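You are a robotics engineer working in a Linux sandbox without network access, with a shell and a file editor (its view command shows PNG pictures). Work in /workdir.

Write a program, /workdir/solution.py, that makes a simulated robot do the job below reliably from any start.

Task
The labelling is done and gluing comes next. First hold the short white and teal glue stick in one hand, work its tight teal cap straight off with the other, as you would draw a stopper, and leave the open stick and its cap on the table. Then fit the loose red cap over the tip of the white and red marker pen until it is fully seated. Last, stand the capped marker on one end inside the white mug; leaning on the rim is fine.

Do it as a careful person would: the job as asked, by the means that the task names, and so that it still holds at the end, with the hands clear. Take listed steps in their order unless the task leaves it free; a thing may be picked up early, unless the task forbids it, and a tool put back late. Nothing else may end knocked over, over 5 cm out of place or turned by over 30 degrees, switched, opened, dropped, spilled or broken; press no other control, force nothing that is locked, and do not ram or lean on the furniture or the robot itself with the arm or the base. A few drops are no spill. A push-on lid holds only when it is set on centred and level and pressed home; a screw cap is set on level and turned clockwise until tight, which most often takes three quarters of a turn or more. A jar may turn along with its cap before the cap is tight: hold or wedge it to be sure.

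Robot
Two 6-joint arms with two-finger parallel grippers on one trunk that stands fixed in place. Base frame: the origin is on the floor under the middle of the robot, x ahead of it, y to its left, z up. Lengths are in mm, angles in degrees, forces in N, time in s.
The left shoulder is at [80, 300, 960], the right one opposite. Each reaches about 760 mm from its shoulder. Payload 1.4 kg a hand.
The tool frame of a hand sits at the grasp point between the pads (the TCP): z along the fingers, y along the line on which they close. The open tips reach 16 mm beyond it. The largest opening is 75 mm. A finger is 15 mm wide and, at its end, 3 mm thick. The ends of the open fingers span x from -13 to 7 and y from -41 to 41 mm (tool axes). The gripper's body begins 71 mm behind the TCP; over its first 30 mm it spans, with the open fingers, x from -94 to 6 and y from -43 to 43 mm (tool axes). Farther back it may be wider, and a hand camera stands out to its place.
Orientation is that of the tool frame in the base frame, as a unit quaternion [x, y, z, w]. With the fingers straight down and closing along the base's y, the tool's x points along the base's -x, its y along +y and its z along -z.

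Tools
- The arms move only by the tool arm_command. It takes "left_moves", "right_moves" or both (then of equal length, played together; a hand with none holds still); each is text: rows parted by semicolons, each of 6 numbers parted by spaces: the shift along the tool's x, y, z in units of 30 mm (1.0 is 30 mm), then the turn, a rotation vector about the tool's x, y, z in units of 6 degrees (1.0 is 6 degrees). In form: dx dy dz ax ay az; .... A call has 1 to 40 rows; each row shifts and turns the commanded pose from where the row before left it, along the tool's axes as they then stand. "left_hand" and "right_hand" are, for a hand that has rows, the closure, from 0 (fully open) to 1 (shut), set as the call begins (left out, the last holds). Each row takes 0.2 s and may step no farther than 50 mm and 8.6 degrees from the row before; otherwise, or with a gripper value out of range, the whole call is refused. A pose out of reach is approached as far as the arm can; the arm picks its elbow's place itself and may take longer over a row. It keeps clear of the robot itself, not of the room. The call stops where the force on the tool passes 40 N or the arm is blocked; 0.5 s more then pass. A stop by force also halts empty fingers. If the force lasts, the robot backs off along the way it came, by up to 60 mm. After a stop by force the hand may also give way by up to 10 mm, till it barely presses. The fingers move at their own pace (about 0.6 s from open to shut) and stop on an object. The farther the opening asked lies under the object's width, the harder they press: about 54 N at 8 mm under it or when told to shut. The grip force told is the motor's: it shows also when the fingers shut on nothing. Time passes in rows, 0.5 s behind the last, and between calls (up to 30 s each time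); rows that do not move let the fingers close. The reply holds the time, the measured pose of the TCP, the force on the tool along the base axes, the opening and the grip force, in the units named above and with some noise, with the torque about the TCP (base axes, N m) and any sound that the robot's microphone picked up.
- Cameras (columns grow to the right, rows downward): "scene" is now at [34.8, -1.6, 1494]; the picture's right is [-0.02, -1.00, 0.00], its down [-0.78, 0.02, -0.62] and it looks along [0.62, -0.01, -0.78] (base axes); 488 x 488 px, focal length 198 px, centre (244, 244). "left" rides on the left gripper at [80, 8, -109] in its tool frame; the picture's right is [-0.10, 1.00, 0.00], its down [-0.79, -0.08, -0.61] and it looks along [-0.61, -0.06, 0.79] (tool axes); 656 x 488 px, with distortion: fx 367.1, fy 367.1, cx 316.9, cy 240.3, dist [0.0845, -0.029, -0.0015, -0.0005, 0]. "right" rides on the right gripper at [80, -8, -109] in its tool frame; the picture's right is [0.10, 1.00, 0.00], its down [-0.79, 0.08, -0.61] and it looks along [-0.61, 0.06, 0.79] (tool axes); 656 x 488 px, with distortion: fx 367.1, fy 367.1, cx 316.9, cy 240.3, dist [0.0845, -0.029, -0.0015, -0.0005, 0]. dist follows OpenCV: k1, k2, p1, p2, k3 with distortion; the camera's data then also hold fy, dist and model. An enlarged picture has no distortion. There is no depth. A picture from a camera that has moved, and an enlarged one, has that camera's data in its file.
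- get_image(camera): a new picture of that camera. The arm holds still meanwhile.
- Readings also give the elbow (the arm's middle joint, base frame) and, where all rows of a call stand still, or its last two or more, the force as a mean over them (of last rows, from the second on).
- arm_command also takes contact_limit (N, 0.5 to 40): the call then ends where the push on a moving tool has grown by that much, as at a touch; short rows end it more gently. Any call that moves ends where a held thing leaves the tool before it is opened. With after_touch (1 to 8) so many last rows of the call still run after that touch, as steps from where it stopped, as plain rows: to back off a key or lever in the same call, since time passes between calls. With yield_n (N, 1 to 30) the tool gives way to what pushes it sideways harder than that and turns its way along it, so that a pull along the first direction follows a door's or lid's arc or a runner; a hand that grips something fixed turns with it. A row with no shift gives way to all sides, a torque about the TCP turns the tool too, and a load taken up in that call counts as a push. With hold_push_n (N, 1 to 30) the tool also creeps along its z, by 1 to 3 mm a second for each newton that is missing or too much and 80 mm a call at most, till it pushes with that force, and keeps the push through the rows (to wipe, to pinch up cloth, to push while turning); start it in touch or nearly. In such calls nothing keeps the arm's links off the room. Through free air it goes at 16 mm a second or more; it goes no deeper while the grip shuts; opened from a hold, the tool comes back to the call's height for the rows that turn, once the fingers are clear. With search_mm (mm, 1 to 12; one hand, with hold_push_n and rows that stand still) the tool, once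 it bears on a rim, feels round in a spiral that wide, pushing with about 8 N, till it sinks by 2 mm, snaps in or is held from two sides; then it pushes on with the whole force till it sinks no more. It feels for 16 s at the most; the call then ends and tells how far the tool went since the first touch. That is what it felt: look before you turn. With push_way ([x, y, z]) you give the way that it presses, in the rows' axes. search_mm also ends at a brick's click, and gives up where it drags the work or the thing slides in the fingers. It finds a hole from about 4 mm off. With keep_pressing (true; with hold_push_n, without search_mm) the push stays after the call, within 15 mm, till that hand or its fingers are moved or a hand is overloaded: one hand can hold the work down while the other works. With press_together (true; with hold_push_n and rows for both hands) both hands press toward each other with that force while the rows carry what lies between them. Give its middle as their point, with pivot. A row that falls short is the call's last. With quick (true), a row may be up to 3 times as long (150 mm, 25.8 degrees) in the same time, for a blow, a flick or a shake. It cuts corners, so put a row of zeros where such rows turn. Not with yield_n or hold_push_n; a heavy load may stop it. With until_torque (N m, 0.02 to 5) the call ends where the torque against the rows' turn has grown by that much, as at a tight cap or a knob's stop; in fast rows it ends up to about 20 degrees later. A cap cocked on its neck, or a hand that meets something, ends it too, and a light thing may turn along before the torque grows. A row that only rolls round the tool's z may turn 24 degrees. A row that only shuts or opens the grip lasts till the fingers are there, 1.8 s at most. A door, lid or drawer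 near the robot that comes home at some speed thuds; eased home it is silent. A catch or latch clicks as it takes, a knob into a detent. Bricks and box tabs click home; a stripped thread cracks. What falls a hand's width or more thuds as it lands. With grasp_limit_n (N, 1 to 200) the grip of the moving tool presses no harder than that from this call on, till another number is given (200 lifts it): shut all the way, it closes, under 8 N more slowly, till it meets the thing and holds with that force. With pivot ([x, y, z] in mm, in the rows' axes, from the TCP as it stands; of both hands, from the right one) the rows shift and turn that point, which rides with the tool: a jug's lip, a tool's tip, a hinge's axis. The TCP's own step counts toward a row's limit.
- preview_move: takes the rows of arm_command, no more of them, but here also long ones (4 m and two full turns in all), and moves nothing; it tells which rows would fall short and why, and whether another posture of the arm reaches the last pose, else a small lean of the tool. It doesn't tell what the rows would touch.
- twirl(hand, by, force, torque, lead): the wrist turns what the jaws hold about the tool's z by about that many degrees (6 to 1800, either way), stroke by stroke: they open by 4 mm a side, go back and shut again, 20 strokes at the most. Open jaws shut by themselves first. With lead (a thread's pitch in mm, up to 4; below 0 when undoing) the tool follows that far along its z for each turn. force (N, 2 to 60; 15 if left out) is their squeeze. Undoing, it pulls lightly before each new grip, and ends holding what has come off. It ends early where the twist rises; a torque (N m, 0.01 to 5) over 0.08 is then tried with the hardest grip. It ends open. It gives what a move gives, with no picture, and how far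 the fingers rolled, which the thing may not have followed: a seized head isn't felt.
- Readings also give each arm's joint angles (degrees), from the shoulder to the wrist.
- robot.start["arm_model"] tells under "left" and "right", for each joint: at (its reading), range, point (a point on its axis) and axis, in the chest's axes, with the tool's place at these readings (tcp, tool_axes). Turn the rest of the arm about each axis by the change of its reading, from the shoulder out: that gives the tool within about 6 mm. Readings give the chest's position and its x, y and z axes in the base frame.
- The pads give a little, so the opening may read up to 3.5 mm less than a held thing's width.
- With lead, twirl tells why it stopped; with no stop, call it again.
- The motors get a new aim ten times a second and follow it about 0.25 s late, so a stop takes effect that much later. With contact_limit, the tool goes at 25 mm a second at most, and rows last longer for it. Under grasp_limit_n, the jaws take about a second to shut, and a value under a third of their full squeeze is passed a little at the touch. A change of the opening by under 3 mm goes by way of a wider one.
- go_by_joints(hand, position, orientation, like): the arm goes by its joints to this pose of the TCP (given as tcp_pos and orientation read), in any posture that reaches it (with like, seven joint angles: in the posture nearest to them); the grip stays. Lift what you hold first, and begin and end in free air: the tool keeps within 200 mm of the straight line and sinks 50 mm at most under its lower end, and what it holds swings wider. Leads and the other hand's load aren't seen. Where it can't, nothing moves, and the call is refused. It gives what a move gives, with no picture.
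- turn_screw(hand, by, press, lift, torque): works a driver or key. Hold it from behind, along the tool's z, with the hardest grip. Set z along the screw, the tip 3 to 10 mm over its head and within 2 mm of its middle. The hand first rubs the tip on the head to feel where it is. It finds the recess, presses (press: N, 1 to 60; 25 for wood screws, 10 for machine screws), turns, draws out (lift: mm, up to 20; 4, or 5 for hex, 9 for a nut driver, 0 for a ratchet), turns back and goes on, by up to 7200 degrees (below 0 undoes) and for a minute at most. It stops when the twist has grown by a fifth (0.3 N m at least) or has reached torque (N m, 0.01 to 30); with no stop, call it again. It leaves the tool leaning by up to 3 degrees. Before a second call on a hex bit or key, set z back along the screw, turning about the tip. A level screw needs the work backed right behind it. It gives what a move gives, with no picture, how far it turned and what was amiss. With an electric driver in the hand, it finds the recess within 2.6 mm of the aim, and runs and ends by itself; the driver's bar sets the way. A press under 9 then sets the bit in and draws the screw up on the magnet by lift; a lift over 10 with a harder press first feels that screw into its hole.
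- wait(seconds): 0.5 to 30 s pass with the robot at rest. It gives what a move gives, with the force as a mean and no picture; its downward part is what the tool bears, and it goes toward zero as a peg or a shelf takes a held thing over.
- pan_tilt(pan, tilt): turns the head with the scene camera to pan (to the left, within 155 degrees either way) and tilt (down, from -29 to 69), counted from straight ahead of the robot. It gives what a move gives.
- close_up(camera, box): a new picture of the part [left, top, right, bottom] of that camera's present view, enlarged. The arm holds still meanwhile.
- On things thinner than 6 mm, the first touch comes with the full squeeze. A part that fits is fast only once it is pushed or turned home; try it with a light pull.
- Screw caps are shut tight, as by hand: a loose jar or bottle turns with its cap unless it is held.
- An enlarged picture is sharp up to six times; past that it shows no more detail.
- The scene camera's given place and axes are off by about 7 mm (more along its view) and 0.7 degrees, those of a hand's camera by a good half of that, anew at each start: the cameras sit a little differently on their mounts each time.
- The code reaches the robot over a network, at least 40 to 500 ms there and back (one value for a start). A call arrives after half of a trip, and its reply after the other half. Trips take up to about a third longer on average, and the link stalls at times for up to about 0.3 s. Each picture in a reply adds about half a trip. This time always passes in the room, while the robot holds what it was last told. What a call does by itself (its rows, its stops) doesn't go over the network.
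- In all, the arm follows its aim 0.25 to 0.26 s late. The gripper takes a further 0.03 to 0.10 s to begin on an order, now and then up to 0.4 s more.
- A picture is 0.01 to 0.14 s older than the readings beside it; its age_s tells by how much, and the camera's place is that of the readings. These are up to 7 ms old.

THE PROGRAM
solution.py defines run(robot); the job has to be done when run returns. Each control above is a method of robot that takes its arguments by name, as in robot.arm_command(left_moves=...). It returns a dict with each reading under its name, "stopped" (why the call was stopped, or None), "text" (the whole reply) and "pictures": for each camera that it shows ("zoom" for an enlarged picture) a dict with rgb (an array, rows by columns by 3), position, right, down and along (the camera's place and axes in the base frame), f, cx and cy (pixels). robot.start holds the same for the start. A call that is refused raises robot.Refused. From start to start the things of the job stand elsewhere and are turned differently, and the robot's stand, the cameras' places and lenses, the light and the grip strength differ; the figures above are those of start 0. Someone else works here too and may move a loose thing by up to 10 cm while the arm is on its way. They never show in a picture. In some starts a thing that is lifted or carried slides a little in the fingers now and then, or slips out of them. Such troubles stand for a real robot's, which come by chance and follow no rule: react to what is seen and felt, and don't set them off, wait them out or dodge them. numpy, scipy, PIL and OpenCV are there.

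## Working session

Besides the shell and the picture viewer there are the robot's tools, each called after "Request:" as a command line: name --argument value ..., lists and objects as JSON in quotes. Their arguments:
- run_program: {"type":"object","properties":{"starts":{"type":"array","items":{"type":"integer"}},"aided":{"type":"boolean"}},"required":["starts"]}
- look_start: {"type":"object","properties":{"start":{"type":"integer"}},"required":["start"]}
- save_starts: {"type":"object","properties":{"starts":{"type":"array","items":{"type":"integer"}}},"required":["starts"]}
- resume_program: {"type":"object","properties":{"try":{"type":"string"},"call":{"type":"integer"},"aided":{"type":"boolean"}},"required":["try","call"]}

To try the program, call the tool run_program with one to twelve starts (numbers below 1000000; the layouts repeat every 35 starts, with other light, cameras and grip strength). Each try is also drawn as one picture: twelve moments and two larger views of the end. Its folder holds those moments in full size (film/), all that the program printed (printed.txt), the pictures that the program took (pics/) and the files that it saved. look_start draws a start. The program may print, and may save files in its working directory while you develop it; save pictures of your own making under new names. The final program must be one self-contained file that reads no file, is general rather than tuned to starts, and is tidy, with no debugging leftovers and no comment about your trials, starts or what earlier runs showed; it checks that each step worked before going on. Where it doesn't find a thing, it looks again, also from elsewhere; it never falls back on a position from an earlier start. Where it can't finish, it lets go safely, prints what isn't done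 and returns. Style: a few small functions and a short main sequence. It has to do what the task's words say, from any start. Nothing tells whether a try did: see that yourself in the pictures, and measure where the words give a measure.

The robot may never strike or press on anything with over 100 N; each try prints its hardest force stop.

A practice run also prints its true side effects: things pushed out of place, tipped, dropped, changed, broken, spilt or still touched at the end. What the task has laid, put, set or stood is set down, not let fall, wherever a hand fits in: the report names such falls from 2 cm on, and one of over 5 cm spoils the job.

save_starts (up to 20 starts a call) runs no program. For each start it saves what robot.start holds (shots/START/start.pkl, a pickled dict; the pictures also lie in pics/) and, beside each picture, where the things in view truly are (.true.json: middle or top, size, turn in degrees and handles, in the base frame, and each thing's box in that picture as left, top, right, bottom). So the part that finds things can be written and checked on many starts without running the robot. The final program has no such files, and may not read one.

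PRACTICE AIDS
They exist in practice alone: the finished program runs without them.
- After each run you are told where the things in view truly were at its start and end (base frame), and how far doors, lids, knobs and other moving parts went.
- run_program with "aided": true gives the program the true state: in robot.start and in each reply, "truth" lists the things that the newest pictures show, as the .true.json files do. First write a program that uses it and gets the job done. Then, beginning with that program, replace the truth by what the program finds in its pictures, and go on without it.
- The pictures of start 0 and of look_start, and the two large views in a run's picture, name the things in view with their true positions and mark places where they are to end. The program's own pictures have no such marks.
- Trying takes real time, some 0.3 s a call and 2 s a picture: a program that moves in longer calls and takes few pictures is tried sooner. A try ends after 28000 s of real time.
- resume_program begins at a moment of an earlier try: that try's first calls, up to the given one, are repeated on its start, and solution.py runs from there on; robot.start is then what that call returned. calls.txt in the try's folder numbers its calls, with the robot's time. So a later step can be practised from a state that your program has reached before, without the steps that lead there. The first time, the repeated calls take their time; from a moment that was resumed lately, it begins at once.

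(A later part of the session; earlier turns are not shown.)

Request:
run_program --starts '[1]' --aided true

```text
start 1: the program ran to its end; ended at 17 s after 18 calls; force stops 0; side effects: none; picture: runs/004_start1/film.png
truly, at the start (base frame, mm): glue stick middle [380.0, -141.0, 760.0], turned 0.0 degrees; marker pen middle [381.0, 3.0, 758.0], turned 0.0 degrees; mug middle [669.0, 55.0, 797.0], turned 133.0 degrees; glue stick cap middle [380.0, -174.0, 760.0], turned 0.0 degrees; rechargeable cell middle [529.0, 310.0, 760.0], turned -90.0 degrees; rechargeable cell middle [563.0, 310.0, 760.0], turned 90.0 degrees; obstacle block middle [560.0, -202.0, 795.0], turned 0.0 degrees; cell tray middle [580.0, 310.0, 755.0], turned -90.0 degrees; scale tare button middle [519.0, 460.0, 769.0], slid to -0.0 (shut 0.0, open 2.0); rechargeable cell middle [597.0, 310.0, 760.0], turned -90.0 degrees; rechargeable cell middle [631.0, 310.0, 760.0], turned 90.0 degrees; wire offcut middle [621.0, 400.0, 751.0], turned -70.0 degrees; marker pen cap middle [460.0, -10.0, 771.0], turned -90.0 degrees; scale middle [605.0, 515.0, 759.0], turned -90.0 degrees; wire offcut middle [681.0, 406.0, 751.0], turned -20.0 degrees; left robot wheel middle [521.0, -594.0, 779.0], turned to -0.0 degrees (shut 0.0, open 360.0)
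truly, at the end (base frame, mm): glue stick middle [380.0, -141.0, 760.0], turned 0.0 degrees; marker pen middle [381.0, 3.0, 758.0], turned 0.0 degrees; mug middle [669.0, 55.0, 797.0], turned 133.0 degrees; marker pen cap middle [460.0, -10.0, 771.0], turned -90.0 degrees; glue stick cap middle [380.0, -174.0, 760.0], turned 0.0 degrees; obstacle block middle [560.0, -202.0, 795.0], turned 0.0 degrees; rechargeable cell middle [529.0, 310.0, 760.0], turned -90.0 degrees; blue usb stick middle [699.0, -186.0, 754.0], turned -174.0 degrees; cell tray middle [580.0, 310.0, 755.0], turned -90.0 degrees; red usb stick middle [759.0, -181.0, 754.0], turned -174.0 degrees; left robot wheel middle [521.0, -594.0, 779.0], turned to -0.0 degrees (shut 0.0, open 360.0)
truly, parts that move: scale tare button slides from 0 (shut) to 2 (open) mm: -0 at the start, -0 to -0 on the way, -0 at the end; left robot wheel turns from 0 (shut) to 360 (open) degrees: -0 at the start, -0 to -0 on the way, -0 at the end; test button slides from 0 (shut) to 2 (open) mm: -0 at the start, -0 to -0 on the way, -0 at the end; cell tester bay spring contact slides from 0 (shut) to 4 (open) mm: -0 at the start, -0 to -0 on the way, -0 at the end
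.08, -0.06]), 'down': array([0.07, 0.99, 0.14]), 'along': array([ 0.07,  0.14, -0.99]), 'f': 909.1, 'cx': 320.2, 'cy': 390.4, 'age_s': 0.091, 'rgb': (489, 656, 3)}
 left t 14.3 cmd [380.  10. 810.] err [26.9  6.6  6.1] rot [ 0.21  0.91 -0.66] F [3.5, -0.9, -1.6] T [0.02, 0.04, -0.01] gap 75.0 0.0 stop None []
 right t 14.3 cmd [ 380. -200.  840.] err [ 1.2 -0.9  1.9] rot [-0.46 -0.43 -0.28] F [-1.1, 0.4, 1.0] T [-0.08, 0.06, -0.02] gap 75.0 0.0 stop None []
{'stopped': None, 'text': 'left hand would fall short: row 2 (row 2: joint 6 at its end (1 is at the shoulder); short by 1.0 mm and 43.0 degrees; no clear posture reaches the last pose from here)', 'left hand would fall short': 'row 2 (row 2: joint 6 at its end (1 is at the shoulder); short by 1.0 mm and 43.0 degrees; no clear posture reaches the last pose from here)', 'truth': [{'name': 'glue stick', 'centre': [380.0, -141.0, 760.0], 'size': [21.0, 21.0, 82.0], 'yaw': 0.0, 'tilt': 90, 'foot_top_z': [750.0, 771.0]}, {'name': 'marker pen', 'centre': [381.0, 3.0, 758.0], 'size': [17.0, 17.0, 134.0], 'yaw': 0.0, 'tilt': 90, 'foot_top_z': [748.0, 768.0]}, {'name': 'mug', 'centre': [669.0, 55.0, 797.0], 'size': [116.0, 78.0, 95.0], 'yaw': 133.0, 'tilt': 0, 'foot_top_z': [750.0, 845.0], 'handles': [[633.0, 95.0, 805.0]]}, {'name': 'marker pen cap', 'centre': [460.0, -10.0, 771.0], 'size': [17.0, 17.0, 42.0], 'yaw': -90.0, 'tilt': 0, 'foot_top_z': [750.0, 792.0]}, {'name': 'glue stick cap', 'centre': [380.0, -174.0, 760.0], 'size': [21.0, 21.0, 28.0], 'yaw': 0.0, 'tilt': 90, 'foot_top_z': [750.0, 771.0]}, {'name': 'obstacle block', 'centre': [560.0, -202.0, 795.0], 'size': [90.0, 44.0, 90.0], 'yaw': 0.0, 'tilt': 0, 'foot_top_z': [750.0, 840.0]}, {'name': 'rechargeable cell', 'centre': [529.0, 310.0, 760.0], 'size': [50.0, 14.0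, 14.0], 'yaw': -90.0, 'tilt': 0, 'foot_top_z': [753.0, 767.0]}, {'name': 'blue usb stick', 'centre': [699.0, -186.0, 754.0], 'size': [18.0, 8.0, 52.0], 'yaw': -174.0, 'tilt': 90, 'foot_top_z': [750.0, 758.0]}, {'name': 'cell tray', 'centre': [580.0, 310.0, 755.0], 'size': [101.0, 151.0, 10.0], 'yaw': -90.0, 'tilt': 0, 'foot_top_z': [750.0, 760.0]}, {'name': 'red usb stick', 'centre': [759.0, -181.0, 754.0], 'size': [18.0, 8.0, 52.0], 'yaw': -174.0, 'tilt': 90, 'foot_top_z': [750.0, 758.0]}, {'name': 'left robot wheel', 'centre': [521.0, -594.0, 779.0], 'moves': 'turns', 'axis': [-0.64, 0.77, 0.0], 'pivot': [521.0, -594.0, 779.0], 'now': -0.0, 'shut_open': [0.0, 360.0]}], 'pictures': {}}
```

```bash
cd /workdir/runs/004_start1; ls . pics film; cut -c1-700 printed.txt; cat calls.txt | cut -c1-200
```

```text
.:
calls.txt
film
film.png
log.pkl
pics
printed.txt
solution.py

film:
00_0s.png
01_0s.png
02_5s.png
03_5s.png
04_5s.png
05_10s.png
06_10s.png
07_16s.png
08_16s.png
09_16s.png
10_17s.png
11_17s.png

pics:
000_left.json
000_left.png
000_right.json
000_right.png
000_scene.json
000_scene.png
002_zoom.json
002_zoom.png
008_left.json
008_left.png
009_right.json
009_right.png
010_scene.json
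010_scene.png
012_left.json
012_left.png
013_zoom.json
013_zoom.png
015_left.json
015_left.png
016_zoom.json
016_zoom.png
017_zoom.json
017_zoom.png
019_zoom.json
019_zoom.png
<class 'list'> [{'name': 'glue stick', 'centre': [380.0, -141.0, 760.0], 'size': [21.0, 21.0, 82.0], 'yaw': 0.0, 'tilt': 90, 'foot_top_z': [750.0, 771.0]}, {'name': 'marker pen', 'centre': [381.0, 3.0, 758.0], 'size': [17.0, 17.0, 134.0], 'yaw': 0.0, 'tilt': 90, 'foot_top_z': [748.0, 768.0]}, {'name': 'mug', 'cent
clock: 1.3
left_tcp_pos: [397.6, 301.7, 884.6]
left_orientation: [0.001, 1.0, 0.002, 0.001]
left_wrist_force: [-0.6, 0.0, 0.5]
left_wrist_torque: [0.03, 0.01, -0.02]
left_finger_gap: 75.0
left_gripper_force: 0.0
left_joint angles: [-0.2, 26.8, 0.0, 93.3, 59.8, 90.2, -0.3]
left_elbow: [198.9, 299.9, 1196.1]
right_tcp_pos: [398.8, -303.2, 884.4]
right_orientation: [0.001, 1.0, -0.004, 0.004]
right_wrist_force: [-0.5, 0.4, 0.1]
right_wrist_torque: [0.0, -0.02, 0.01]
right_finger_gap: 75.0
right_gripper_force: 0.1
right_joint angles: [-0.3, 26.7, 0.0, 93.3, 59.5, 90.4, -0.2]
right_elbow: [199.1, -301.0, 1196.0]
chest position: [-0.1, 0.1, 960.1]
chest axes: [[1.0, 0.0, 0.0], [0.0, 1.0, 0.0], [0.0, 0.0, 1.0]]
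head pan, tilt: [0.0, 57.9] ['stopped', 'text', 'clock', 'left_tcp_pos', 'left_orientation', 'left_wrist_force', 'left_wrist_torque', 'left_finger_gap', 'left_gripper_force', 'left_joint angles', 'left_elbow', 'right_tcp_pos', 'right_orientation', 'right_wrist_force', 'right_wrist_torque', 'right_finger_gap', 'right_gripper_force', 'right_joint angles', 'right_elbow', 'chest position', 'chest axes', 'head pan, tilt', 'truth', 'pictures'] []
5.42 times; it has an f, cx and cy of its own ['stopped', 'text', '5.42 times; it has an f, cx and cy of its own', 'truth', 'pictures'] {'position': array([  27.4,   -0. , 1485.1]), 'right': array([-0., -1.,  0.]), 'down': array([-0.85,  0.  , -0.53]), 'along': array([ 0.53, -0.  , -0.85]), 'f': 1177.9, 'cx': 184.4, 'cy': 184.4, 'age_s': 0.104, 'rgb': (488, 488, 3)}
 left t 5.4 cmd [380. 150. 900.] err [ 1.   2.5 -3.4] rot [ 0.29  0.33 -0.01] F [5.2, 0.7, -0.1] T [0.12, 0.03, -0.06] gap 75.0 0.1 stop None []
 right t 5.4 cmd [ 380. -150.  900.] err [ 0.6 -2.1 -3.2] rot [-0.31  0.35 -0.07] F [6.9, -0.2, -0.5] T [-0.02, 0.05, 0.02] gap 75.0 0.0 stop None []
clock: 5.4
left_tcp_pos: [381.0, 152.5, 896.6]
left_orientation: [0.684, -0.683, 0.178, 0.182]
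left_wrist_force: [5.2, 0.7, -0.1]
left_wrist_torque: [0.12, 0.03, -0.06]
left_finger_gap: 75.0
left_gripper_force: 0.1
left_joint angles: [4.8, 17.0, 0.0, 114.8, 45.8, 60.6, 95.6]
left_elbow: [157.0, 292.0, 1211.9]
right_tcp_pos: [380.6, -152.1, 896.8]
right_orientation: [0.685, 0.683, 0.178, -0.182]
right_wrist_force: [6.9, -0.2, -0.5]
right_wrist_torque: [-0.02, 0.05, 0.02]
right_finger_gap: 75.0
right_gripper_force: 0.0
right_joint angles: [4.9, 16.9, 0.0, 115.0, 45.7, 60.6, 95.8]
right_elbow: [156.2, -291.9, 1213.0]
left joints allow a turn about the tool's z of: [220.0, -20.0]
right joints allow a turn about the tool's z of: [20.0, -220.0]
chest position: [-0.1, 0.1, 960.1]
chest axes: [[1.0, 0.0, 0.0], [0.0, 1.0, 0.0], [0.0, 0.0, 1.0]]
head pan, tilt: [0.0, 57.9]
 left t 6.4 cmd [380. 150. 900.] err [ 0.9  2.4 -3.5] rot [ 0.29  0.49 -0.05] F [4.3, 1.2, -0.5] T [0.08, 0.0, -0.02] gap 75.0 0.1 stop None []
 right t 6.4 cmd [ 380. -150.  900.] err [ 0.2 -2.1 -3.4] rot [-0.29  0.38 -0.15] F [4.1, -1.0, 0.0] T [-0.01, 0.03, -0.02] gap 75.0 0.1 stop None []
 left t 7.4 cmd [380. 150. 900.] err [ 0.8  2.4 -3.5] rot [ 0.29  0.49 -0.05] F [4.3, 0.1, -0.2] T [0.03, 0.02, -0.01] gap 75.0 0.0 stop None []
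 right t 7.4 cmd [ 380. -150.  900.] err [ 0.1 -2.  -3.4] rot [-0.29  0.38 -0.15] F [3.8, -0.8, -0.8] T [-0.06, -0.01, 0.02] gap 75.0 0.0 stop None []
 left t 9.2 cmd [400.  20. 840.] err [-2.5  2.3  3. ] rot [-0.38  0.09 -0.28] F [-5.1, 2.3, 1.2] T [-0.07, 0.0, -0.07] gap 75.0 0.0 stop None []
 right t 9.2 cmd [ 380. -200.  840.] err [ 1.4 -0.8  2.2] rot [-0.62 -0.47 -0.13] F [-0.8, 0.4, 2.5] T [-0.1, 0.08, -0.02] gap 75.0 0.1 stop None []
 left t 12.0 cmd [460.  20. 840.] err [-1.3 -0.2  3.7] rot [ 0.05 -0.57  0.07] F [-7.8, 2.7, 1.2] T [0.02, -0.05, 0.03] gap 75.0 0.0 stop None []
{'position': array([449.9,   5.2, 979. ]), 'right': array([-0.99,  0.08, -0.06]), 'down': array([0.07, 0.99, 0.14]), 'along': array([ 0.07,  0.14, -0.99]), 'f': 909.1, 'cx': 320.2, 'cy': 390.4, 'age_s': 0.091, 'rgb': (489, 656, 3)}
 left t 14.3 cmd [380.  10. 810.] err [26.9  6.6  6.1] rot [ 0.21  0.91 -0.66] F [3.5, -0.9, -1.6] T [0.02, 0.04, -0.01] gap 75.0 0.0 stop None []
 right t 14.3 cmd [ 380. -200.  840.] err [ 1.2 -0.9  1.9] rot [-0.46 -0.43 -0.28] F [-1.1, 0.4, 1.0] T [-0.08, 0.06, -0.02] gap 75.0 0.0 stop None []
{'stopped': None, 'text': 'left hand would fall short: row 2 (row 2: joint 6 at its end (1 is at the shoulder); short by 1.0 mm and 43.0 degrees; no clear posture reaches the last pose from here)', 'left hand would fall short': 'row 2 (row 2: joint 6 at its end (1 is at the shoulder); short by 1.0 mm and 43.0 degrees; no clear posture reaches the last pose from here)', 'truth': [{'name': 'glue stick', 'centre': [380.0, -141.0, 760.0], 'size': [21.0, 21.0, 82.0], 'yaw': 0.0, 'tilt': 90, 'foot_top_z': [750.0, 771.0]}, {'name': 'marker pen', 'centre': [381.0, 3.0, 758.0], 'size': [17.0, 17.0, 134.0], 'yaw': 0.0, 'tilt': 90, 'foot_top_z': [748.0, 768.0]}, {'name': 'mug', 'centre':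 [669.0, 55.0, 
1 1.3 s pan_tilt
2 1.6 s close_up
3 5.4 s arm_command
4 6.4 s arm_command
5 7.4 s arm_command
6 9.2 s arm_command
7 9.5 s get_image
8 10.0 s get_image
9 10.5 s get_image
10 12.0 s arm_command
11 12.3 s get_image
12 12.8 s close_up
13 14.3 s arm_command
14 14.6 s get_image
15 15.1 s close_up
16 15.6 s close_up
17 16.0 s close_up
18 16.4 s preview_move
```

View /workdir/runs/004_start1/film.png

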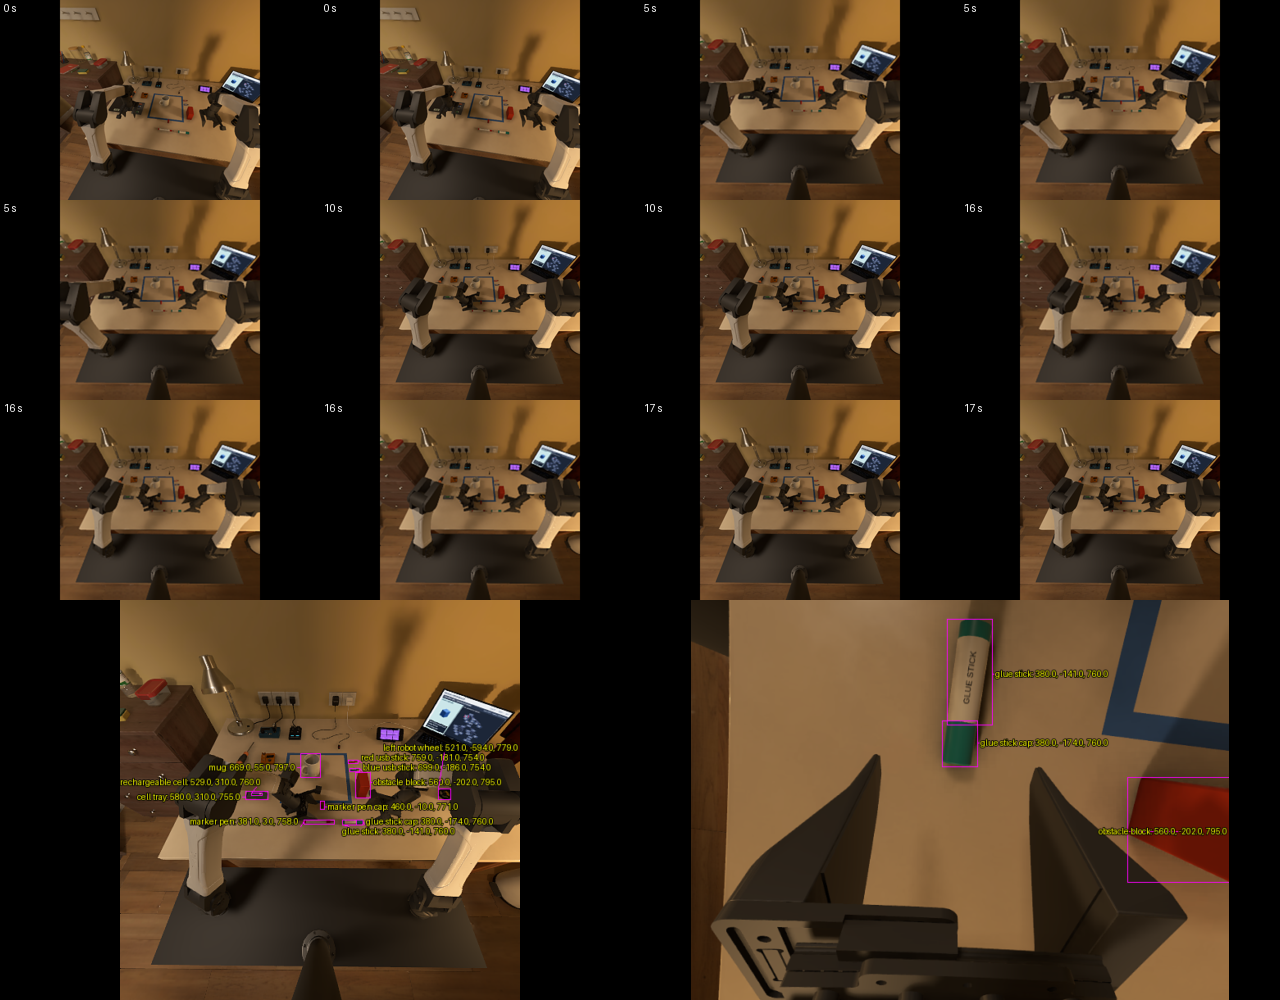

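```bash
cd /workdir; cat > dev/mont.py <<'EOF'
import sys,cv2,numpy as np,os
def mont(files,out,cols=3,w=560):
    ims=[]
    for f in files:
        im=cv2.imread(f) if isinstance(f,str) else f
        h=int(w*488/656); s=min(w/im.shape[1],h/im.shape[0])
        im=cv2.resize(im,None,fx=s,fy=s,interpolation=cv2.INTER_AREA)
        c=np.zeros((h+1,w+1,3),np.uint8); c[:im.shape[0],:im.shape[1]]=im
        if isinstance(f,str): cv2.putText(c,'/'.join(f.split('/')[-3:]).replace('/pics','')[-34:],(4,14),0,0.45,(0,255,0),1)
        ims.append(c)
    while len(ims)%cols: ims.append(np.zeros_like(ims[0]))
    cv2.imwrite(out,np.vstack([np.hstack(ims[i:i+cols]) for i in range(0,len(ims),cols)]))
if __name__=='__main__':
    mont(sys.argv[3:],'/workdir/v/m.png',int(sys.argv[1]),int(sys.argv[2]))
EOF
P=runs/004_start1/pics; python3 dev/mont.py 3 600 $P/002_zoom.png $P/008_left.png $P/013_zoom.png $P/015_left.png $P/017_zoom.png $P/019_zoom.png
```

```text
(no output)
```

View /workdir/v/m.png

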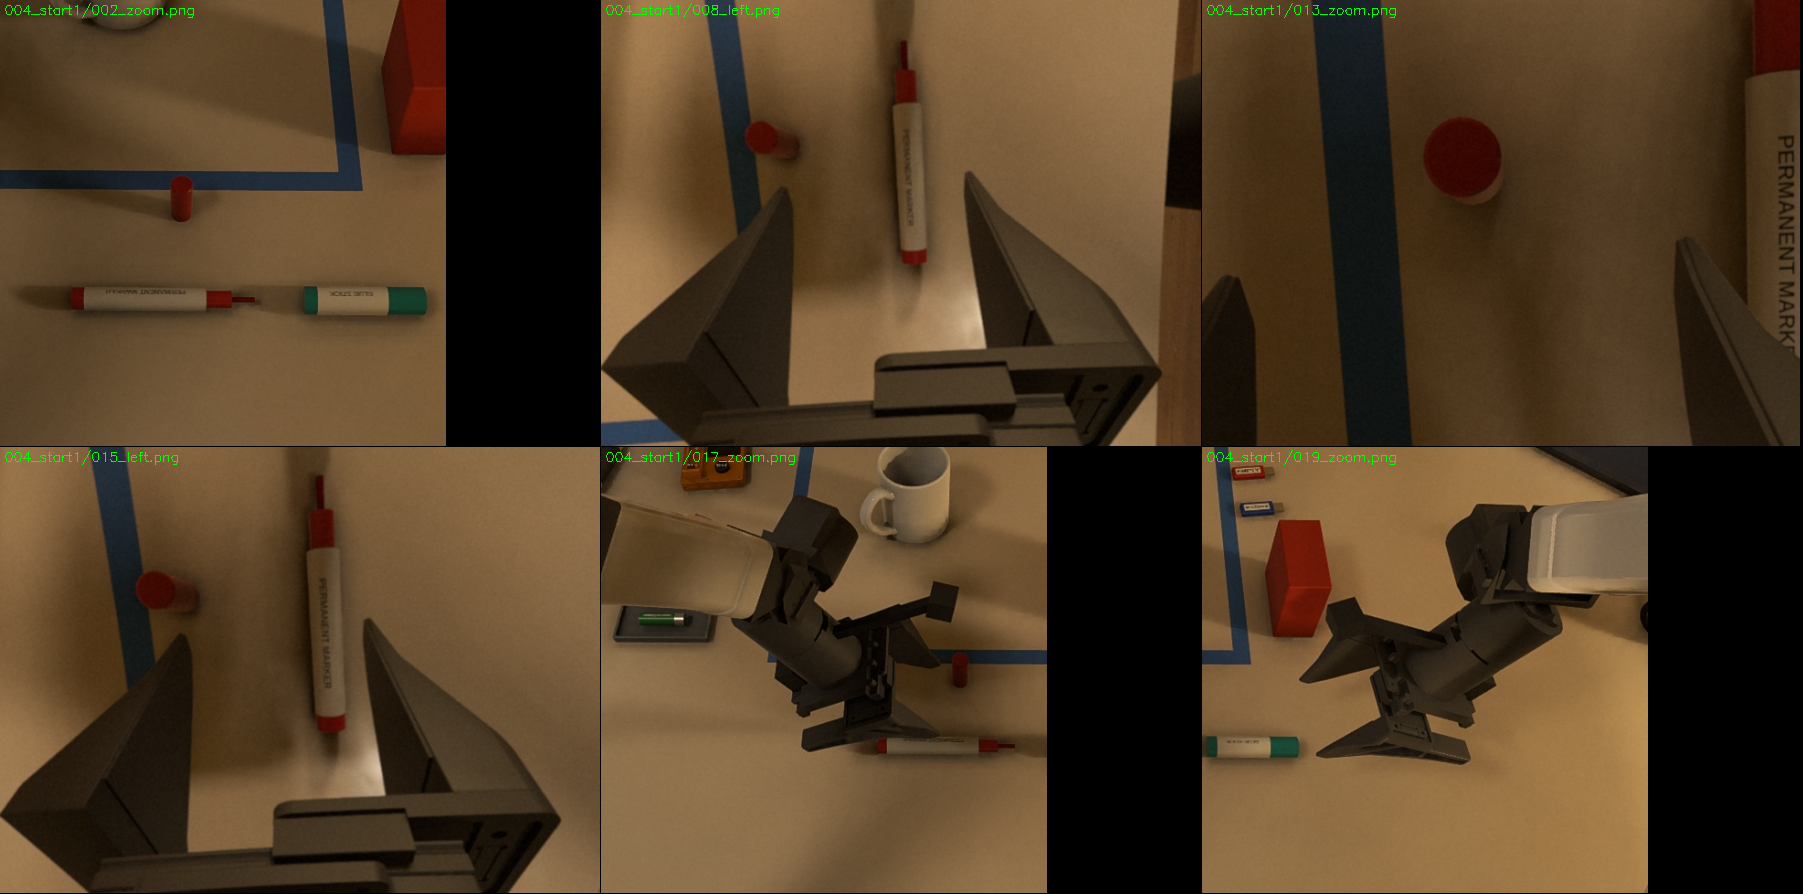

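```bash
cd /workdir; cat > dev/camerr.py <<'EOF'
import json,pickle,numpy as np,cv2,itertools
from scipy.spatial.transform import Rotation as Rot
from scipy.optimize import least_squares
np.set_printoptions(precision=1,suppress=True,linewidth=200)
def proj(p,P,C,R):
    q=(P-C)@R; x=q[:,0]/q[:,2]; y=q[:,1]/q[:,2]
    if 'dist' in p:
        k1,k2,p1,p2,k3=p['dist']; r2=x*x+y*y; k=1+k1*r2+k2*r2*r2
        x,y=x*k+2*p1*x*y+p2*(r2+2*x*x), y*k+p1*(r2+2*y*y)+2*p2*x*y
    return np.c_[x*p['f']+p['cx'],y*p['f']+p['cy']]
def corners(t):
    s=np.array(t['size'])/2
    if t['tilt']==90: s=s[[0,2,1]]
    c=np.array(list(itertools.product((-1,1),repeat=3)))*s
    return Rot.from_euler('z',t['yaw'],degrees=True).apply(c)+t['centre']
for s in range(37):
    d=pickle.load(open(f'shots/{s}/start.pkl','rb'))
    for h in('scene','left','right'):
        p=d['pictures'][h]; H,W=p['rgb'].shape[:2]
        T=[t for t in json.load(open(f'shots/{s}/pics/000_{h}.true.json'))['things'] if 'box' in t and 'size' in t and t['name'] in('glue stick cap','marker pen','marker pen cap','obstacle block','cell tray','rechargeable cell','mug')]
        R0=np.column_stack([p['right'],p['down'],p['along']]);C0=p['position']
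        if s<3:
            for t in T:
                uv=proj(p,corners(t),C0,R0); print(s,h,t['name'],np.r_[uv.min(0),uv.max(0)],t['box'])
EOF
python3 dev/camerr.py; python3 - <<'EOF'
import pickle,numpy as np
np.set_printoptions(precision=2,suppress=True,linewidth=200)
for s in (0,1,2,3):
  m=pickle.load(open(f'/workdir/shots/{s}/start.pkl','rb'))['arm_model']
  for h in m:
    a=m[h];P=np.array(a['point']);A=np.array(a['axis']);T=np.array(a['tool_axes']);t=np.array(a['tcp'])
    W=P[6]+A[6]*((P[5]-P[6])@A[6])
    print(h,a['at'],np.linalg.norm(P[3]-P[1]),np.linalg.norm(P[4]-P[3]),np.linalg.norm(W-P[4]),T@(t-W),T.T@(t-W),A[0],A[5],A[6]@T[2])
EOF
```

```text
0 scene marker pen [224.6 277.2 257.4 283.4] [227, 278, 259, 283]
0 scene mug [226.9 214.7 257.6 248.7] [232, 217, 255, 243]
0 scene rechargeable cell [167.4 250.1 179.8 254.5] [170, 251, 182, 254]
0 scene rechargeable cell [169.  244.3 181.1 248.6] [172, 245, 183, 248]
0 scene cell tray [161.3 231.6 189.4 258.1] [164, 232, 191, 258]
0 scene glue stick cap [279.7 275.9 288.  283. ] [282, 277, 290, 282]
0 scene rechargeable cell [170.6 238.7 182.4 243. ] [173, 240, 184, 243]
0 left marker pen [  7.7 183.1 137.  211.5] [1, 175, 125, 198]
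0 left mug [ 68.9 294.4 190.4 400.1] [76, 314, 111, 346]
0 left rechargeable cell [322.7 262.6 359.2 279.2] [315, 257, 351, 269]
0 left rechargeable cell [324.7 280.  359.9 296. ] [317, 274, 351, 286]
0 left cell tray [303.2 250.3 377.  330.6] [295, 243, 369, 321]
0 left rechargeable cell [326.5 296.2 360.5 311.6] [318, 290, 352, 301]
0 right marker pen [618.5 236.7 744.5 264.2] [604, 231, 658, 246]
0 right mug [530.7 328.9 654.5 434. ] [548, 334, 622, 407]
0 right glue stick cap [521.7 226.9 559.8 251.9] [508, 222, 540, 239]
1 scene marker pen [240.  307.7 278.1 319. ] [240, 312, 278, 321]
1 scene mug [236.8 226.9 270.2 263.9] [242, 232, 267, 260]
1 scene glue stick cap [304.6 315.1 314.6 324.4] [306, 321, 315, 328]
1 scene obstacle block [306.7 255.9 325.9 289.2] [308, 260, 327, 293]
1 scene cell tray [174.4 246.3 207.8 277.7] [174, 249, 207, 280]
1 scene marker pen cap [261.6 287.3 267.2 297.5] [262, 291, 267, 301]
1 left mug [  6.9 330.8 178.9 495. ] [-11, 418, 89, 490]
1 left rechargeable cell [310.4 252.6 370.8 280.2] [299, 259, 359, 278]
1 left rechargeable cell [314.6 281.2 371.3 307. ] [302, 287, 358, 305]
1 left cell tray [277.4 231.7 401.4 358. ] [265, 236, 391, 359]
1 left rechargeable cell [318.2 306.5 371.7 330.8] [305, 312, 359, 330]
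1 left rechargeable cell [321.4 329.1 372.  352.2] [307, 335, 358, 351]
1 right mug [547.7 341.1 762.1 499.7] [554, 399, 660, 496]
1 right glue stick cap [498.5  72.5 578.6 123.9] [499, 108, 565, 150]
1 right obstacle block [376.  252.3 485.5 413.6] [368, 273, 419, 428]
2 scene marker pen [251.2 274.  285.1 291.6] [248, 278, 281, 291]
2 scene mug [277.6 212.6 300.7 245.9] [276, 220, 296, 247]
2 scene glue stick cap [307.6 294.3 317.6 304.4] [305, 298, 314, 305]
2 scene obstacle block [320.1 243.4 341.7 276.3] [317, 246, 337, 278]
2 scene marker pen cap [274.2 261.3 280.6 271.5] [272, 265, 277, 273]
2 left marker pen [243.6 216.9 348.9 243.3] [235, 219, 338, 236]
2 left mug [276.9 325.6 355.3 426. ] [271, 331, 323, 409]
2 left glue stick cap [145.5 229.1 178.  253.2] [134, 226, 160, 243]
2 left marker pen cap [286.8 266.3 301.8 296.8] [275, 263, 290, 293]
2 right mug [585.2 367.7 765.8 515.3] [616, 392, 660, 493]
2 right glue stick cap [600.1 166.7 681.4 212. ] [614, 178, 658, 213]
2 right obstacle block [453.  303.1 587.  451.8] [518, 318, 600, 471]
left [-0.31, 4.78, 0.0, 87.41, 87.71, 90.31, -0.21] 264.018219068306 252.23096558511608 73.97112640991585 [ 44.03  -0.03 166.35] [ 43.44  -0.03 166.51] [ 0.  0. -1.] [1.   0.01 0.  ] -1.0000324
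right [-36.03, 4.06, 0.0, 88.17, 87.24, 90.55, -35.86] 263.9661152496661 252.2147101181848 73.96327603043616 [ 44.02  -0.02 166.28] [ 43.45  -0.01 166.42] [0. 0. 1.] [-0.81  0.59 -0.01] 0.99997451
left [-0.13, 26.76, 0.0, 93.29, 59.81, 90.2, -0.28] 263.9920263947379 252.21272767249474 73.99880566420664 [ 44.03   0.04 166.29] [ 43.2    0.04 166.51] [ 0.  0. -1.] [1. 0. 0.] -1.00001781
right [-0.25, 26.73, 0.0, 93.3, 59.49, 90.41, -0.17] 263.9916286551526 252.30998791169566 74.03421980143585 [ 43.99  -0.   166.31] [ 41.22  -0.   167.01] [0. 0. 1.] [-1.    0.   -0.01] 0.99992219
left [35.38, -1.27, 0.0, 93.44, 87.65, 90.22, 35.31] 263.9655469943 252.29020987743462 74.02661626363471 [ 44.03  -0.01 166.27] [ 42.43  -0.01 166.68] [ 0.  0. -1.] [ 0.82 -0.58  0.  ] -1.00002448
right [0.25, 26.77, 0.0, 93.21, 59.49, 90.35, -0.25] 263.9923294340197 252.2265053478718 74.0723476524165 [ 44.03   0.07 166.23] [ 40.93   0.06 167.02] [0. 0. 1.] [-1.   -0.   -0.01] 0.9999225
left [-0.3, 26.58, 0.0, 92.38, 62.03, 90.33, -0.22] 263.99087105428475 252.34179202026763 73.93149450729918 [ 44.04   0.01 166.36] [ 49.77   0.02 164.74] [ 0.  0. -1.] [ 1.    0.01 -0.02] -0.99993182
right [0.07, 26.83, 0.0, 93.33, 60.5, 90.32, -0.31] 264.037951817537 252.18919485180172 73.94679446351599 [ 43.99   0.02 166.28] [ 47.84   0.03 165.21] [0. 0. 1.] [-1.   -0.    0.01] 0.99996593
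```

```bash
cd /workdir; cat > dev/lib1.py <<'EOF'
import numpy as np, cv2, pickle, time
from scipy.spatial.transform import Rotation as Rot
np.set_printoptions(precision=2, suppress=True, linewidth=200)
X,Y,Z=np.eye(3)
SIDE={'left':1,'right':-1}
LOG=[]
def unit(v):
    v=np.asarray(v,float); return v/np.linalg.norm(v)
def frame(z,x):
    z=unit(z); x=np.asarray(x,float); x=unit(x-z*(x@z)); return np.column_stack([x,np.cross(z,x),z])
def rot(axis,deg): return Rot.from_rotvec(unit(axis)*np.radians(deg)).as_matrix()
def rv(R): return np.degrees(Rot.from_matrix(R).as_rotvec())
def hold(u,tilt,roll=0):
    """tool axes holding a rod of direction u (camera side); tilt 0: fingers square to it, 90: along it"""
    u=unit(u); B=np.column_stack([u,unit(np.cross(-Z,u)),unit(-Z+u*(u@Z))])
    return rot(u,roll)@B@rot(Y,tilt)
def joints(h,p,R):
    W=np.asarray(p,float)-R@[44,0,166.3]-[60,300*SIDE[h],960]
    r=unit(W*[1,1,0]); n=np.cross(Z,r); z=R[:,2]
    d=unit(z-n*(z@n)); Q=W-74*d; rho,hh=Q@r-20,Q[2]
    c=(rho**2+hh**2-264**2-252.25**2)/(2*264*252.25)
    b=np.arccos(np.clip(c,-1,1))
    j2=np.degrees(np.arctan2(rho,hh)-np.arctan2(252.25*np.sin(b),264+252.25*np.cos(b)))
    j4=np.degrees(b)+13.75
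    j5=np.degrees(np.arctan2(d@r,d[2]))%360-j2-j4
    a=np.cross(n,d)
    return np.array([np.degrees(np.arctan2(r[1],r[0]))*-SIDE[h],j2,j4,j5,np.degrees(np.arcsin(z@n))*SIDE[h],np.degrees(np.arctan2(np.cross(a,R[:,0])@z,a@R[:,0]))*-SIDE[h],np.hypot(rho,hh)])
class Rig:
    def __init__(s,robot):
        s.r=robot; s.last=robot.start; s.pics=[]
        if 'left_tcp_pos' not in s.last: s.last=robot.wait(seconds=0.5)
    def pose(s,h):
        return np.array(s.last[h+'_tcp_pos'],float),Rot.from_quat(s.last[h+'_orientation']).as_matrix()
    def rows(s,h,p1,R1,n):
        p0,R0=s.pose(h); w=Rot.from_matrix(R0.T@R1).as_rotvec()/n; out=[];R=R0
        for i in range(n):
            d=R.T@(p1-p0)/n
            out.append(list(d/30)+list(np.degrees(w)/6)); R=R@Rot.from_rotvec(w).as_matrix()
        return out
    def raw(s,tag='',**kw):
        hs=[h for h in SIDE if h+'_moves' in kw]
        for h in hs: kw[h+'_moves']='; '.join(' '.join('%.5f'%v for v in r) for r in kw[h+'_moves'])
        b={h:s.pose(h) for h in hs}
        s.last=s.r.arm_command(**kw)
        LOG.append((tag,{k:v for k,v in s.last.items() if k!='pictures'}))
        if tag:
            for h in hs: s.report(h,tag,b[h])
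        return s.last
    def move(s,step=35,turn=7,still=0,tag='',**kw):
        goals={h:kw.pop(h) for h in('left','right') if h in kw}
        n=1
        for h,(p,R) in goals.items():
            p0,R0=s.pose(h)
            n=max(n,int(np.ceil(np.linalg.norm(np.array(p)-p0)/step)),int(np.ceil(np.linalg.norm(rv(R0.T@R))/turn)))
        n=min(n,40-still)
        for h,(p,R) in goals.items():
            kw[h+'_moves']=s.rows(h,np.array(p,float),R,n)+[[0]*6]*still
        s.raw(**kw)
        for h in goals: s.report(h,tag,goals[h])
        return s.last
    def shift(s,h,d,**kw):
        p,R=s.pose(h); return s.move(**{h:(p+d,R)},**kw)
    def grip(s,h,gap,n=4,**kw):
        return s.raw(tag='grip',**{h+'_moves':[[0]*6]*n,h+'_hand':1-gap/75},**kw)
    def report(s,h,tag='',goal=None):
        q,Q=s.pose(h); L=s.last; p,R=goal or (q,Q)
        extra={k:v for k,v in L.items() if not k.startswith(('left_','right_','chest','head','left joints','right joints')) and k not in('text','pictures','truth','clock') and v is not None}
        print(tag,h[0],'t',L['clock'],'at',q,'err',q-p,rv(Q@R.T).round(1),'F',L[h+'_wrist_force'],'T',L[h+'_wrist_torque'],'gap',L[h+'_finger_gap'],L[h+'_gripper_force'],extra or '')
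    def truth(s,rep=None):
        return {t['name']:t for t in (rep or s.last).get('truth',[])}
    def show(s,*names):
        T=s.truth()
        for n in names:
            if n in T: print('   TRUE',n,T[n]['centre'],'yaw',T[n]['yaw'],'tilt',T[n]['tilt'],T[n]['foot_top_z'],{k:v for k,v in T[n].items() if k not in('name','centre','yaw','tilt','foot_top_z','size','box')})
    def pic(s,cam,box=None):
        r=s.r.get_image(camera=cam) if box is None else s.r.close_up(camera=cam,box=[int(v) for v in box])
        p=list(r['pictures'].values())[0]
        if 'truth' in r: s.last['truth']=r['truth']
        s.pics.append((cam,p,{k:v for k,v in s.last.items() if k!='pictures'}))
        if box is None: setattr(s,'cam_'+cam,p)
        return p
    def zoom(s,P,half):
        c=s.cam_scene; d=np.asarray(P,float)-c['position']; z=d@c['along']
        u,v=c['cx']+c['f']*(d@c['right'])/z,c['cy']+c['f']*(d@c['down'])/z; k=half*c['f']/z
        return s.pic('scene',[u-k,v-k,u+k,v+k])
    def dump(s):
        pickle.dump((LOG,s.pics),open('log.pkl','wb'))
EOF
cat > /tmp/a.py <<'EOF'
import sys; sys.path.insert(0,'/workdir/dev')
from lib1 import *
for tag,cmd,L in pickle.load(open('/workdir/runs/004_start1/log.pkl','rb')):
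    for h in SIDE: print(joints(h,L[h+'_tcp_pos'],Rot.from_quat(L[h+'_orientation']).as_matrix()),L[h+'_joint angles'])
print(L['text'])
print(hold(-Y,30))
for x in (400,450,500):
  for roll in (-40,-20,0,20,40):
    print(x,roll,'L',joints('left',[x,30,850],hold(-Y,30,roll)).round(),'Rcap60',joints('right',[x,-60,850],hold(Y,60,roll)).round(),'Rcap90',joints('right',[x,-60,850],hold(Y,90,roll)).round(),hold(Y,60,roll)[:,0])
EOF
python3 /tmp/a.py
```

```text
[  4.85  17.02 114.84  45.74 -29.42  95.57 328.2 ] [4.8, 17.0, 0.0, 114.8, 45.8, 60.6, 95.6]
[  4.94  16.88 114.96  45.68 -29.39  95.75 327.77] [4.9, 16.9, 0.0, 115.0, 45.7, 60.6, 95.8]
[  4.86  17.14 114.7   45.93 -29.43  95.53 328.66] [4.9, 17.0, 0.0, 114.8, 45.8, 60.6, 95.5]
[  4.94  16.8  115.13  45.56 -29.41  95.84 327.17] [4.9, 16.8, 0.0, 115.1, 45.6, 60.6, 95.9]
[  4.86  17.12 114.73  45.92 -29.43  95.53 328.57] [4.9, 17.0, 0.0, 114.8, 45.8, 60.6, 95.5]
[  4.96  16.78 115.16  45.55 -29.41  95.87 327.07] [4.9, 16.8, 0.0, 115.1, 45.6, 60.6, 95.9]
[ 24.77  30.35 110.23  25.95 -27.26 117.8  343.95] [24.8, 30.3, 0.0, 110.3, 25.8, 62.7, 117.8]
[ -3.63  24.23 119.13  38.13 -29.14  85.99 313.06] [-3.7, 24.3, 0.0, 119.1, 38.2, 60.8, 86.0]
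[ 21.87  40.5   92.25  34.7  -27.19 114.83 399.85] [21.9, 40.6, 0.0, 92.2, 34.7, 62.7, 114.9]
[ -3.7   24.31 119.16  38.07 -29.3   85.89 312.93] [-3.7, 24.3, 0.0, 119.2, 38.1, 60.8, 86.0]
[ 24.96  36.37 107.13  24.13 -27.11 117.54 354.23] [25.0, 36.3, 0.0, 107.2, 24.0, 62.9, 117.5]
[ -3.71  24.25 119.28  37.97 -29.3   86.07 312.52] [-3.7, 24.3, 0.0, 119.2, 38.1, 60.8, 86.0]
clock: 14.3
left_tcp_pos: [406.9, 16.6, 816.1]
left_orientation: [-0.681, 0.686, -0.174, -0.187]
left_wrist_force: [3.5, -0.9, -1.6]
left_wrist_torque: [0.02, 0.04, -0.01]
left_finger_gap: 75.0
left_gripper_force: 0.0
left_joint angles: [25.0, 36.3, 0.0, 107.2, 24.0, 62.9, 117.5]
left_elbow: [220.1, 226.1, 1172.9]
left hand out of reach, approached as far as the arm can: row 3 (row 3: joint 6 at its end (1 is at the shoulder); short by 30.0 mm and 1.0 degrees)
right_tcp_pos: [381.2, -200.9, 841.9]
right_orientation: [0.685, 0.683, 0.182, -0.176]
right_wrist_force: [-1.1, 0.4, 1.0]
right_wrist_torque: [-0.08, 0.06, -0.02]
right_finger_gap: 75.0
right_gripper_force: 0.0
right_joint angles: [-3.7, 24.3, 0.0, 119.2, 38.1, 60.8, 86.0]
right_elbow: [188.0, -308.1, 1201.0]
left joints allow a turn about the tool's z of: [240.0, 0.0]
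right joints allow a turn about the tool's z of: [30.0, -210.0]
chest position: [-0.1, 0.1, 960.1]
chest axes: [[1.0, 0.0, 0.0], [0.0, 1.0, 0.0], [0.0, 0.0, 1.0]]
head pan, tilt: [0.0, 57.9]
[[ 0.   -1.    0.  ]
 [-0.87  0.   -0.5 ]
 [ 0.5   0.   -0.87]]
400 -40 L [ 20.  58.  67.  83. -41. 110. 462.] Rcap60 [ 13.  38. 138. -49. -50. 106. 242.] Rcap90 [ 11.  66. 118. -95. -79. 140. 316.] [-0.56  0.5   0.66]
400 -20 L [ 21.  42.  90.  55. -35. 115. 406.] Rcap60 [ 13.  35. 131. -24. -54. 111. 268.] Rcap90 [ 12.  68. 120. -98. -78. 160. 308.] [-0.3   0.5   0.81]
400 0 L [ 24.  29. 110.  28. -27. 117. 345.] Rcap60 [ 12.  37. 122.   1. -58. 114. 302.] Rcap90 [  12.   68.  124. -102.  -78.  180.  297.] [0.   0.5  0.87]
400 20 L [ 27.  21. 127.   0. -18. 116. 284.] Rcap60 [ 12.  42. 111.  26. -62. 114. 342.] Rcap90 [  13.   68.  127. -105.  -77. -160.  283.] [0.3  0.5  0.81]
400 40 L [ 30.  21. 141. -30.  -9. 113. 229.] Rcap60 [ 11.  50.  98.  53. -66. 112. 383.] Rcap90 [  13.   66.  131. -107.  -77. -140.  268.] [0.56 0.5  0.66]
450 -40 L [ 18.  76.  31. 103. -40. 108. 510.] Rcap60 [ 12.  42. 125. -39. -52. 104. 292.] Rcap90 [ 10.  69. 105. -84. -80. 140. 361.] [-0.56  0.5   0.66]
450 -20 L [ 19.  52.  71.  65. -35. 112. 454.] Rcap60 [ 11.  41. 117. -14. -55. 108. 319.] Rcap90 [ 10.  70. 108. -88. -80. 160. 352.] [-0.3   0.5   0.81]
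450 0 L [ 21.  38.  95.  35. -28. 114. 392.] Rcap60 [ 11.  44. 107.  11. -58. 111. 354.] Rcap90 [ 11.  70. 111. -91. -79. 180. 340.] [0.   0.5  0.87]
450 20 L [ 23.  29. 115.   6. -20. 113. 329.] Rcap60 [ 10.  50.  94.  37. -62. 111. 394.] Rcap90 [  11.   68.  116.  -94.  -79. -160.  325.] [0.3  0.5  0.81]
450 40 L [ 26.  27. 130. -24. -12. 110. 273.] Rcap60 [ 10.  59.  79.  65. -65. 109. 435.] Rcap90 [  12.   66.  120.  -96.  -78. -140.  310.] [0.56 0.5  0.66]
500 -40 L [ 16.  85.  14. 112. -39. 106. 559.] Rcap60 [ 10.  48. 111. -29. -53. 103. 342.] Rcap90 [  9.  74.  90. -74. -81. 140. 406.] [-0.56  0.5   0.66]
500 -20 L [ 17.  68.  40.  81. -34. 110. 502.] Rcap60 [ 10.  48. 102.  -4. -55. 107. 370.] Rcap90 [  9.  74.  93. -77. -81. 160. 397.] [-0.3   0.5   0.81]
500 0 L [ 19.  48.  77.  44. -28. 111. 439.] Rcap60 [ 10.  52.  90.  22. -59. 109. 406.] Rcap90 [ 10.  73.  98. -80. -80. 180. 384.] [0.   0.5  0.87]
500 20 L [ 20.  37. 100.  13. -21. 111. 376.] Rcap60 [  9.  60.  74.  50. -62. 109. 446.] Rcap90 [  10.   71.  102.  -83.  -80. -160.  370.] [0.3  0.5  0.81]
500 40 L [ 22.  34. 117. -18. -15. 108. 319.] Rcap60 [  9.  72.  53.  81. -65. 106. 487.] Rcap90 [  10.   69.  107.  -86.  -80. -140.  355.] [0.56 0.5  0.66]
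```

```bash
cd /workdir; cat > dev/t2.py <<'EOF'
def run(robot):
    g=Rig(robot); T=g.truth(); N=('glue stick','glue stick cap')
    robot.pan_tilt(pan=0,tilt=58); g.pic('scene')
    c=np.array(T['glue stick cap']['centre'])
    RR=hold(Y,30); RL=hold(-Y,30)
    g.move(right=(c+[0,0,70],RR),left=([450,200,900],RL),tag='above')
    g.pic('right'); g.pic('left')
    g.move(right=(c+[0,0,25],RR),right_hand=1-45/75,tag='near')
    g.move(right=(c+[0,0,25],RR),tag='near')
    g.pic('right'); g.zoom(c,100)
    g.move(right=(c+[0,0,-15],RR),step=3,contact_limit=5,tag='touch'); print(g.last['text'])
    g.pic('right'); g.zoom(c,100)
    g.raw(right_moves=[[0]*6]*2,tag='still')
    g.shift('right',[0,0,1],tag='up1')
    g.shift('right',[0,0,1],tag='up1')
    g.shift('right',[0,0,1],tag='up1')
    g.grip('right',0); g.show(*N)
    g.pic('right')
    g.shift('right',[0,0,40],tag='lift'); g.show(*N)
    g.move(right=([450,-25,860],RR),tag='meet'); g.show(*N)
    g.move(left=([450,100,860],RL),tag='meet'); g.show(*N)
    g.pic('right'); g.pic('left'); g.zoom([450,0,860],130)
    g.move(left=([450,60,860],RL),tag='meet'); g.show(*N)
    g.move(left=([450,25,860],RL),tag='meet'); g.show(*N); print(g.last['text'])
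    g.pic('right'); g.pic('left'); g.zoom([450,0,860],130)
    g.dump()
EOF
cat dev/lib1.py dev/t2.py > solution.py
```

```text
(no output)
```

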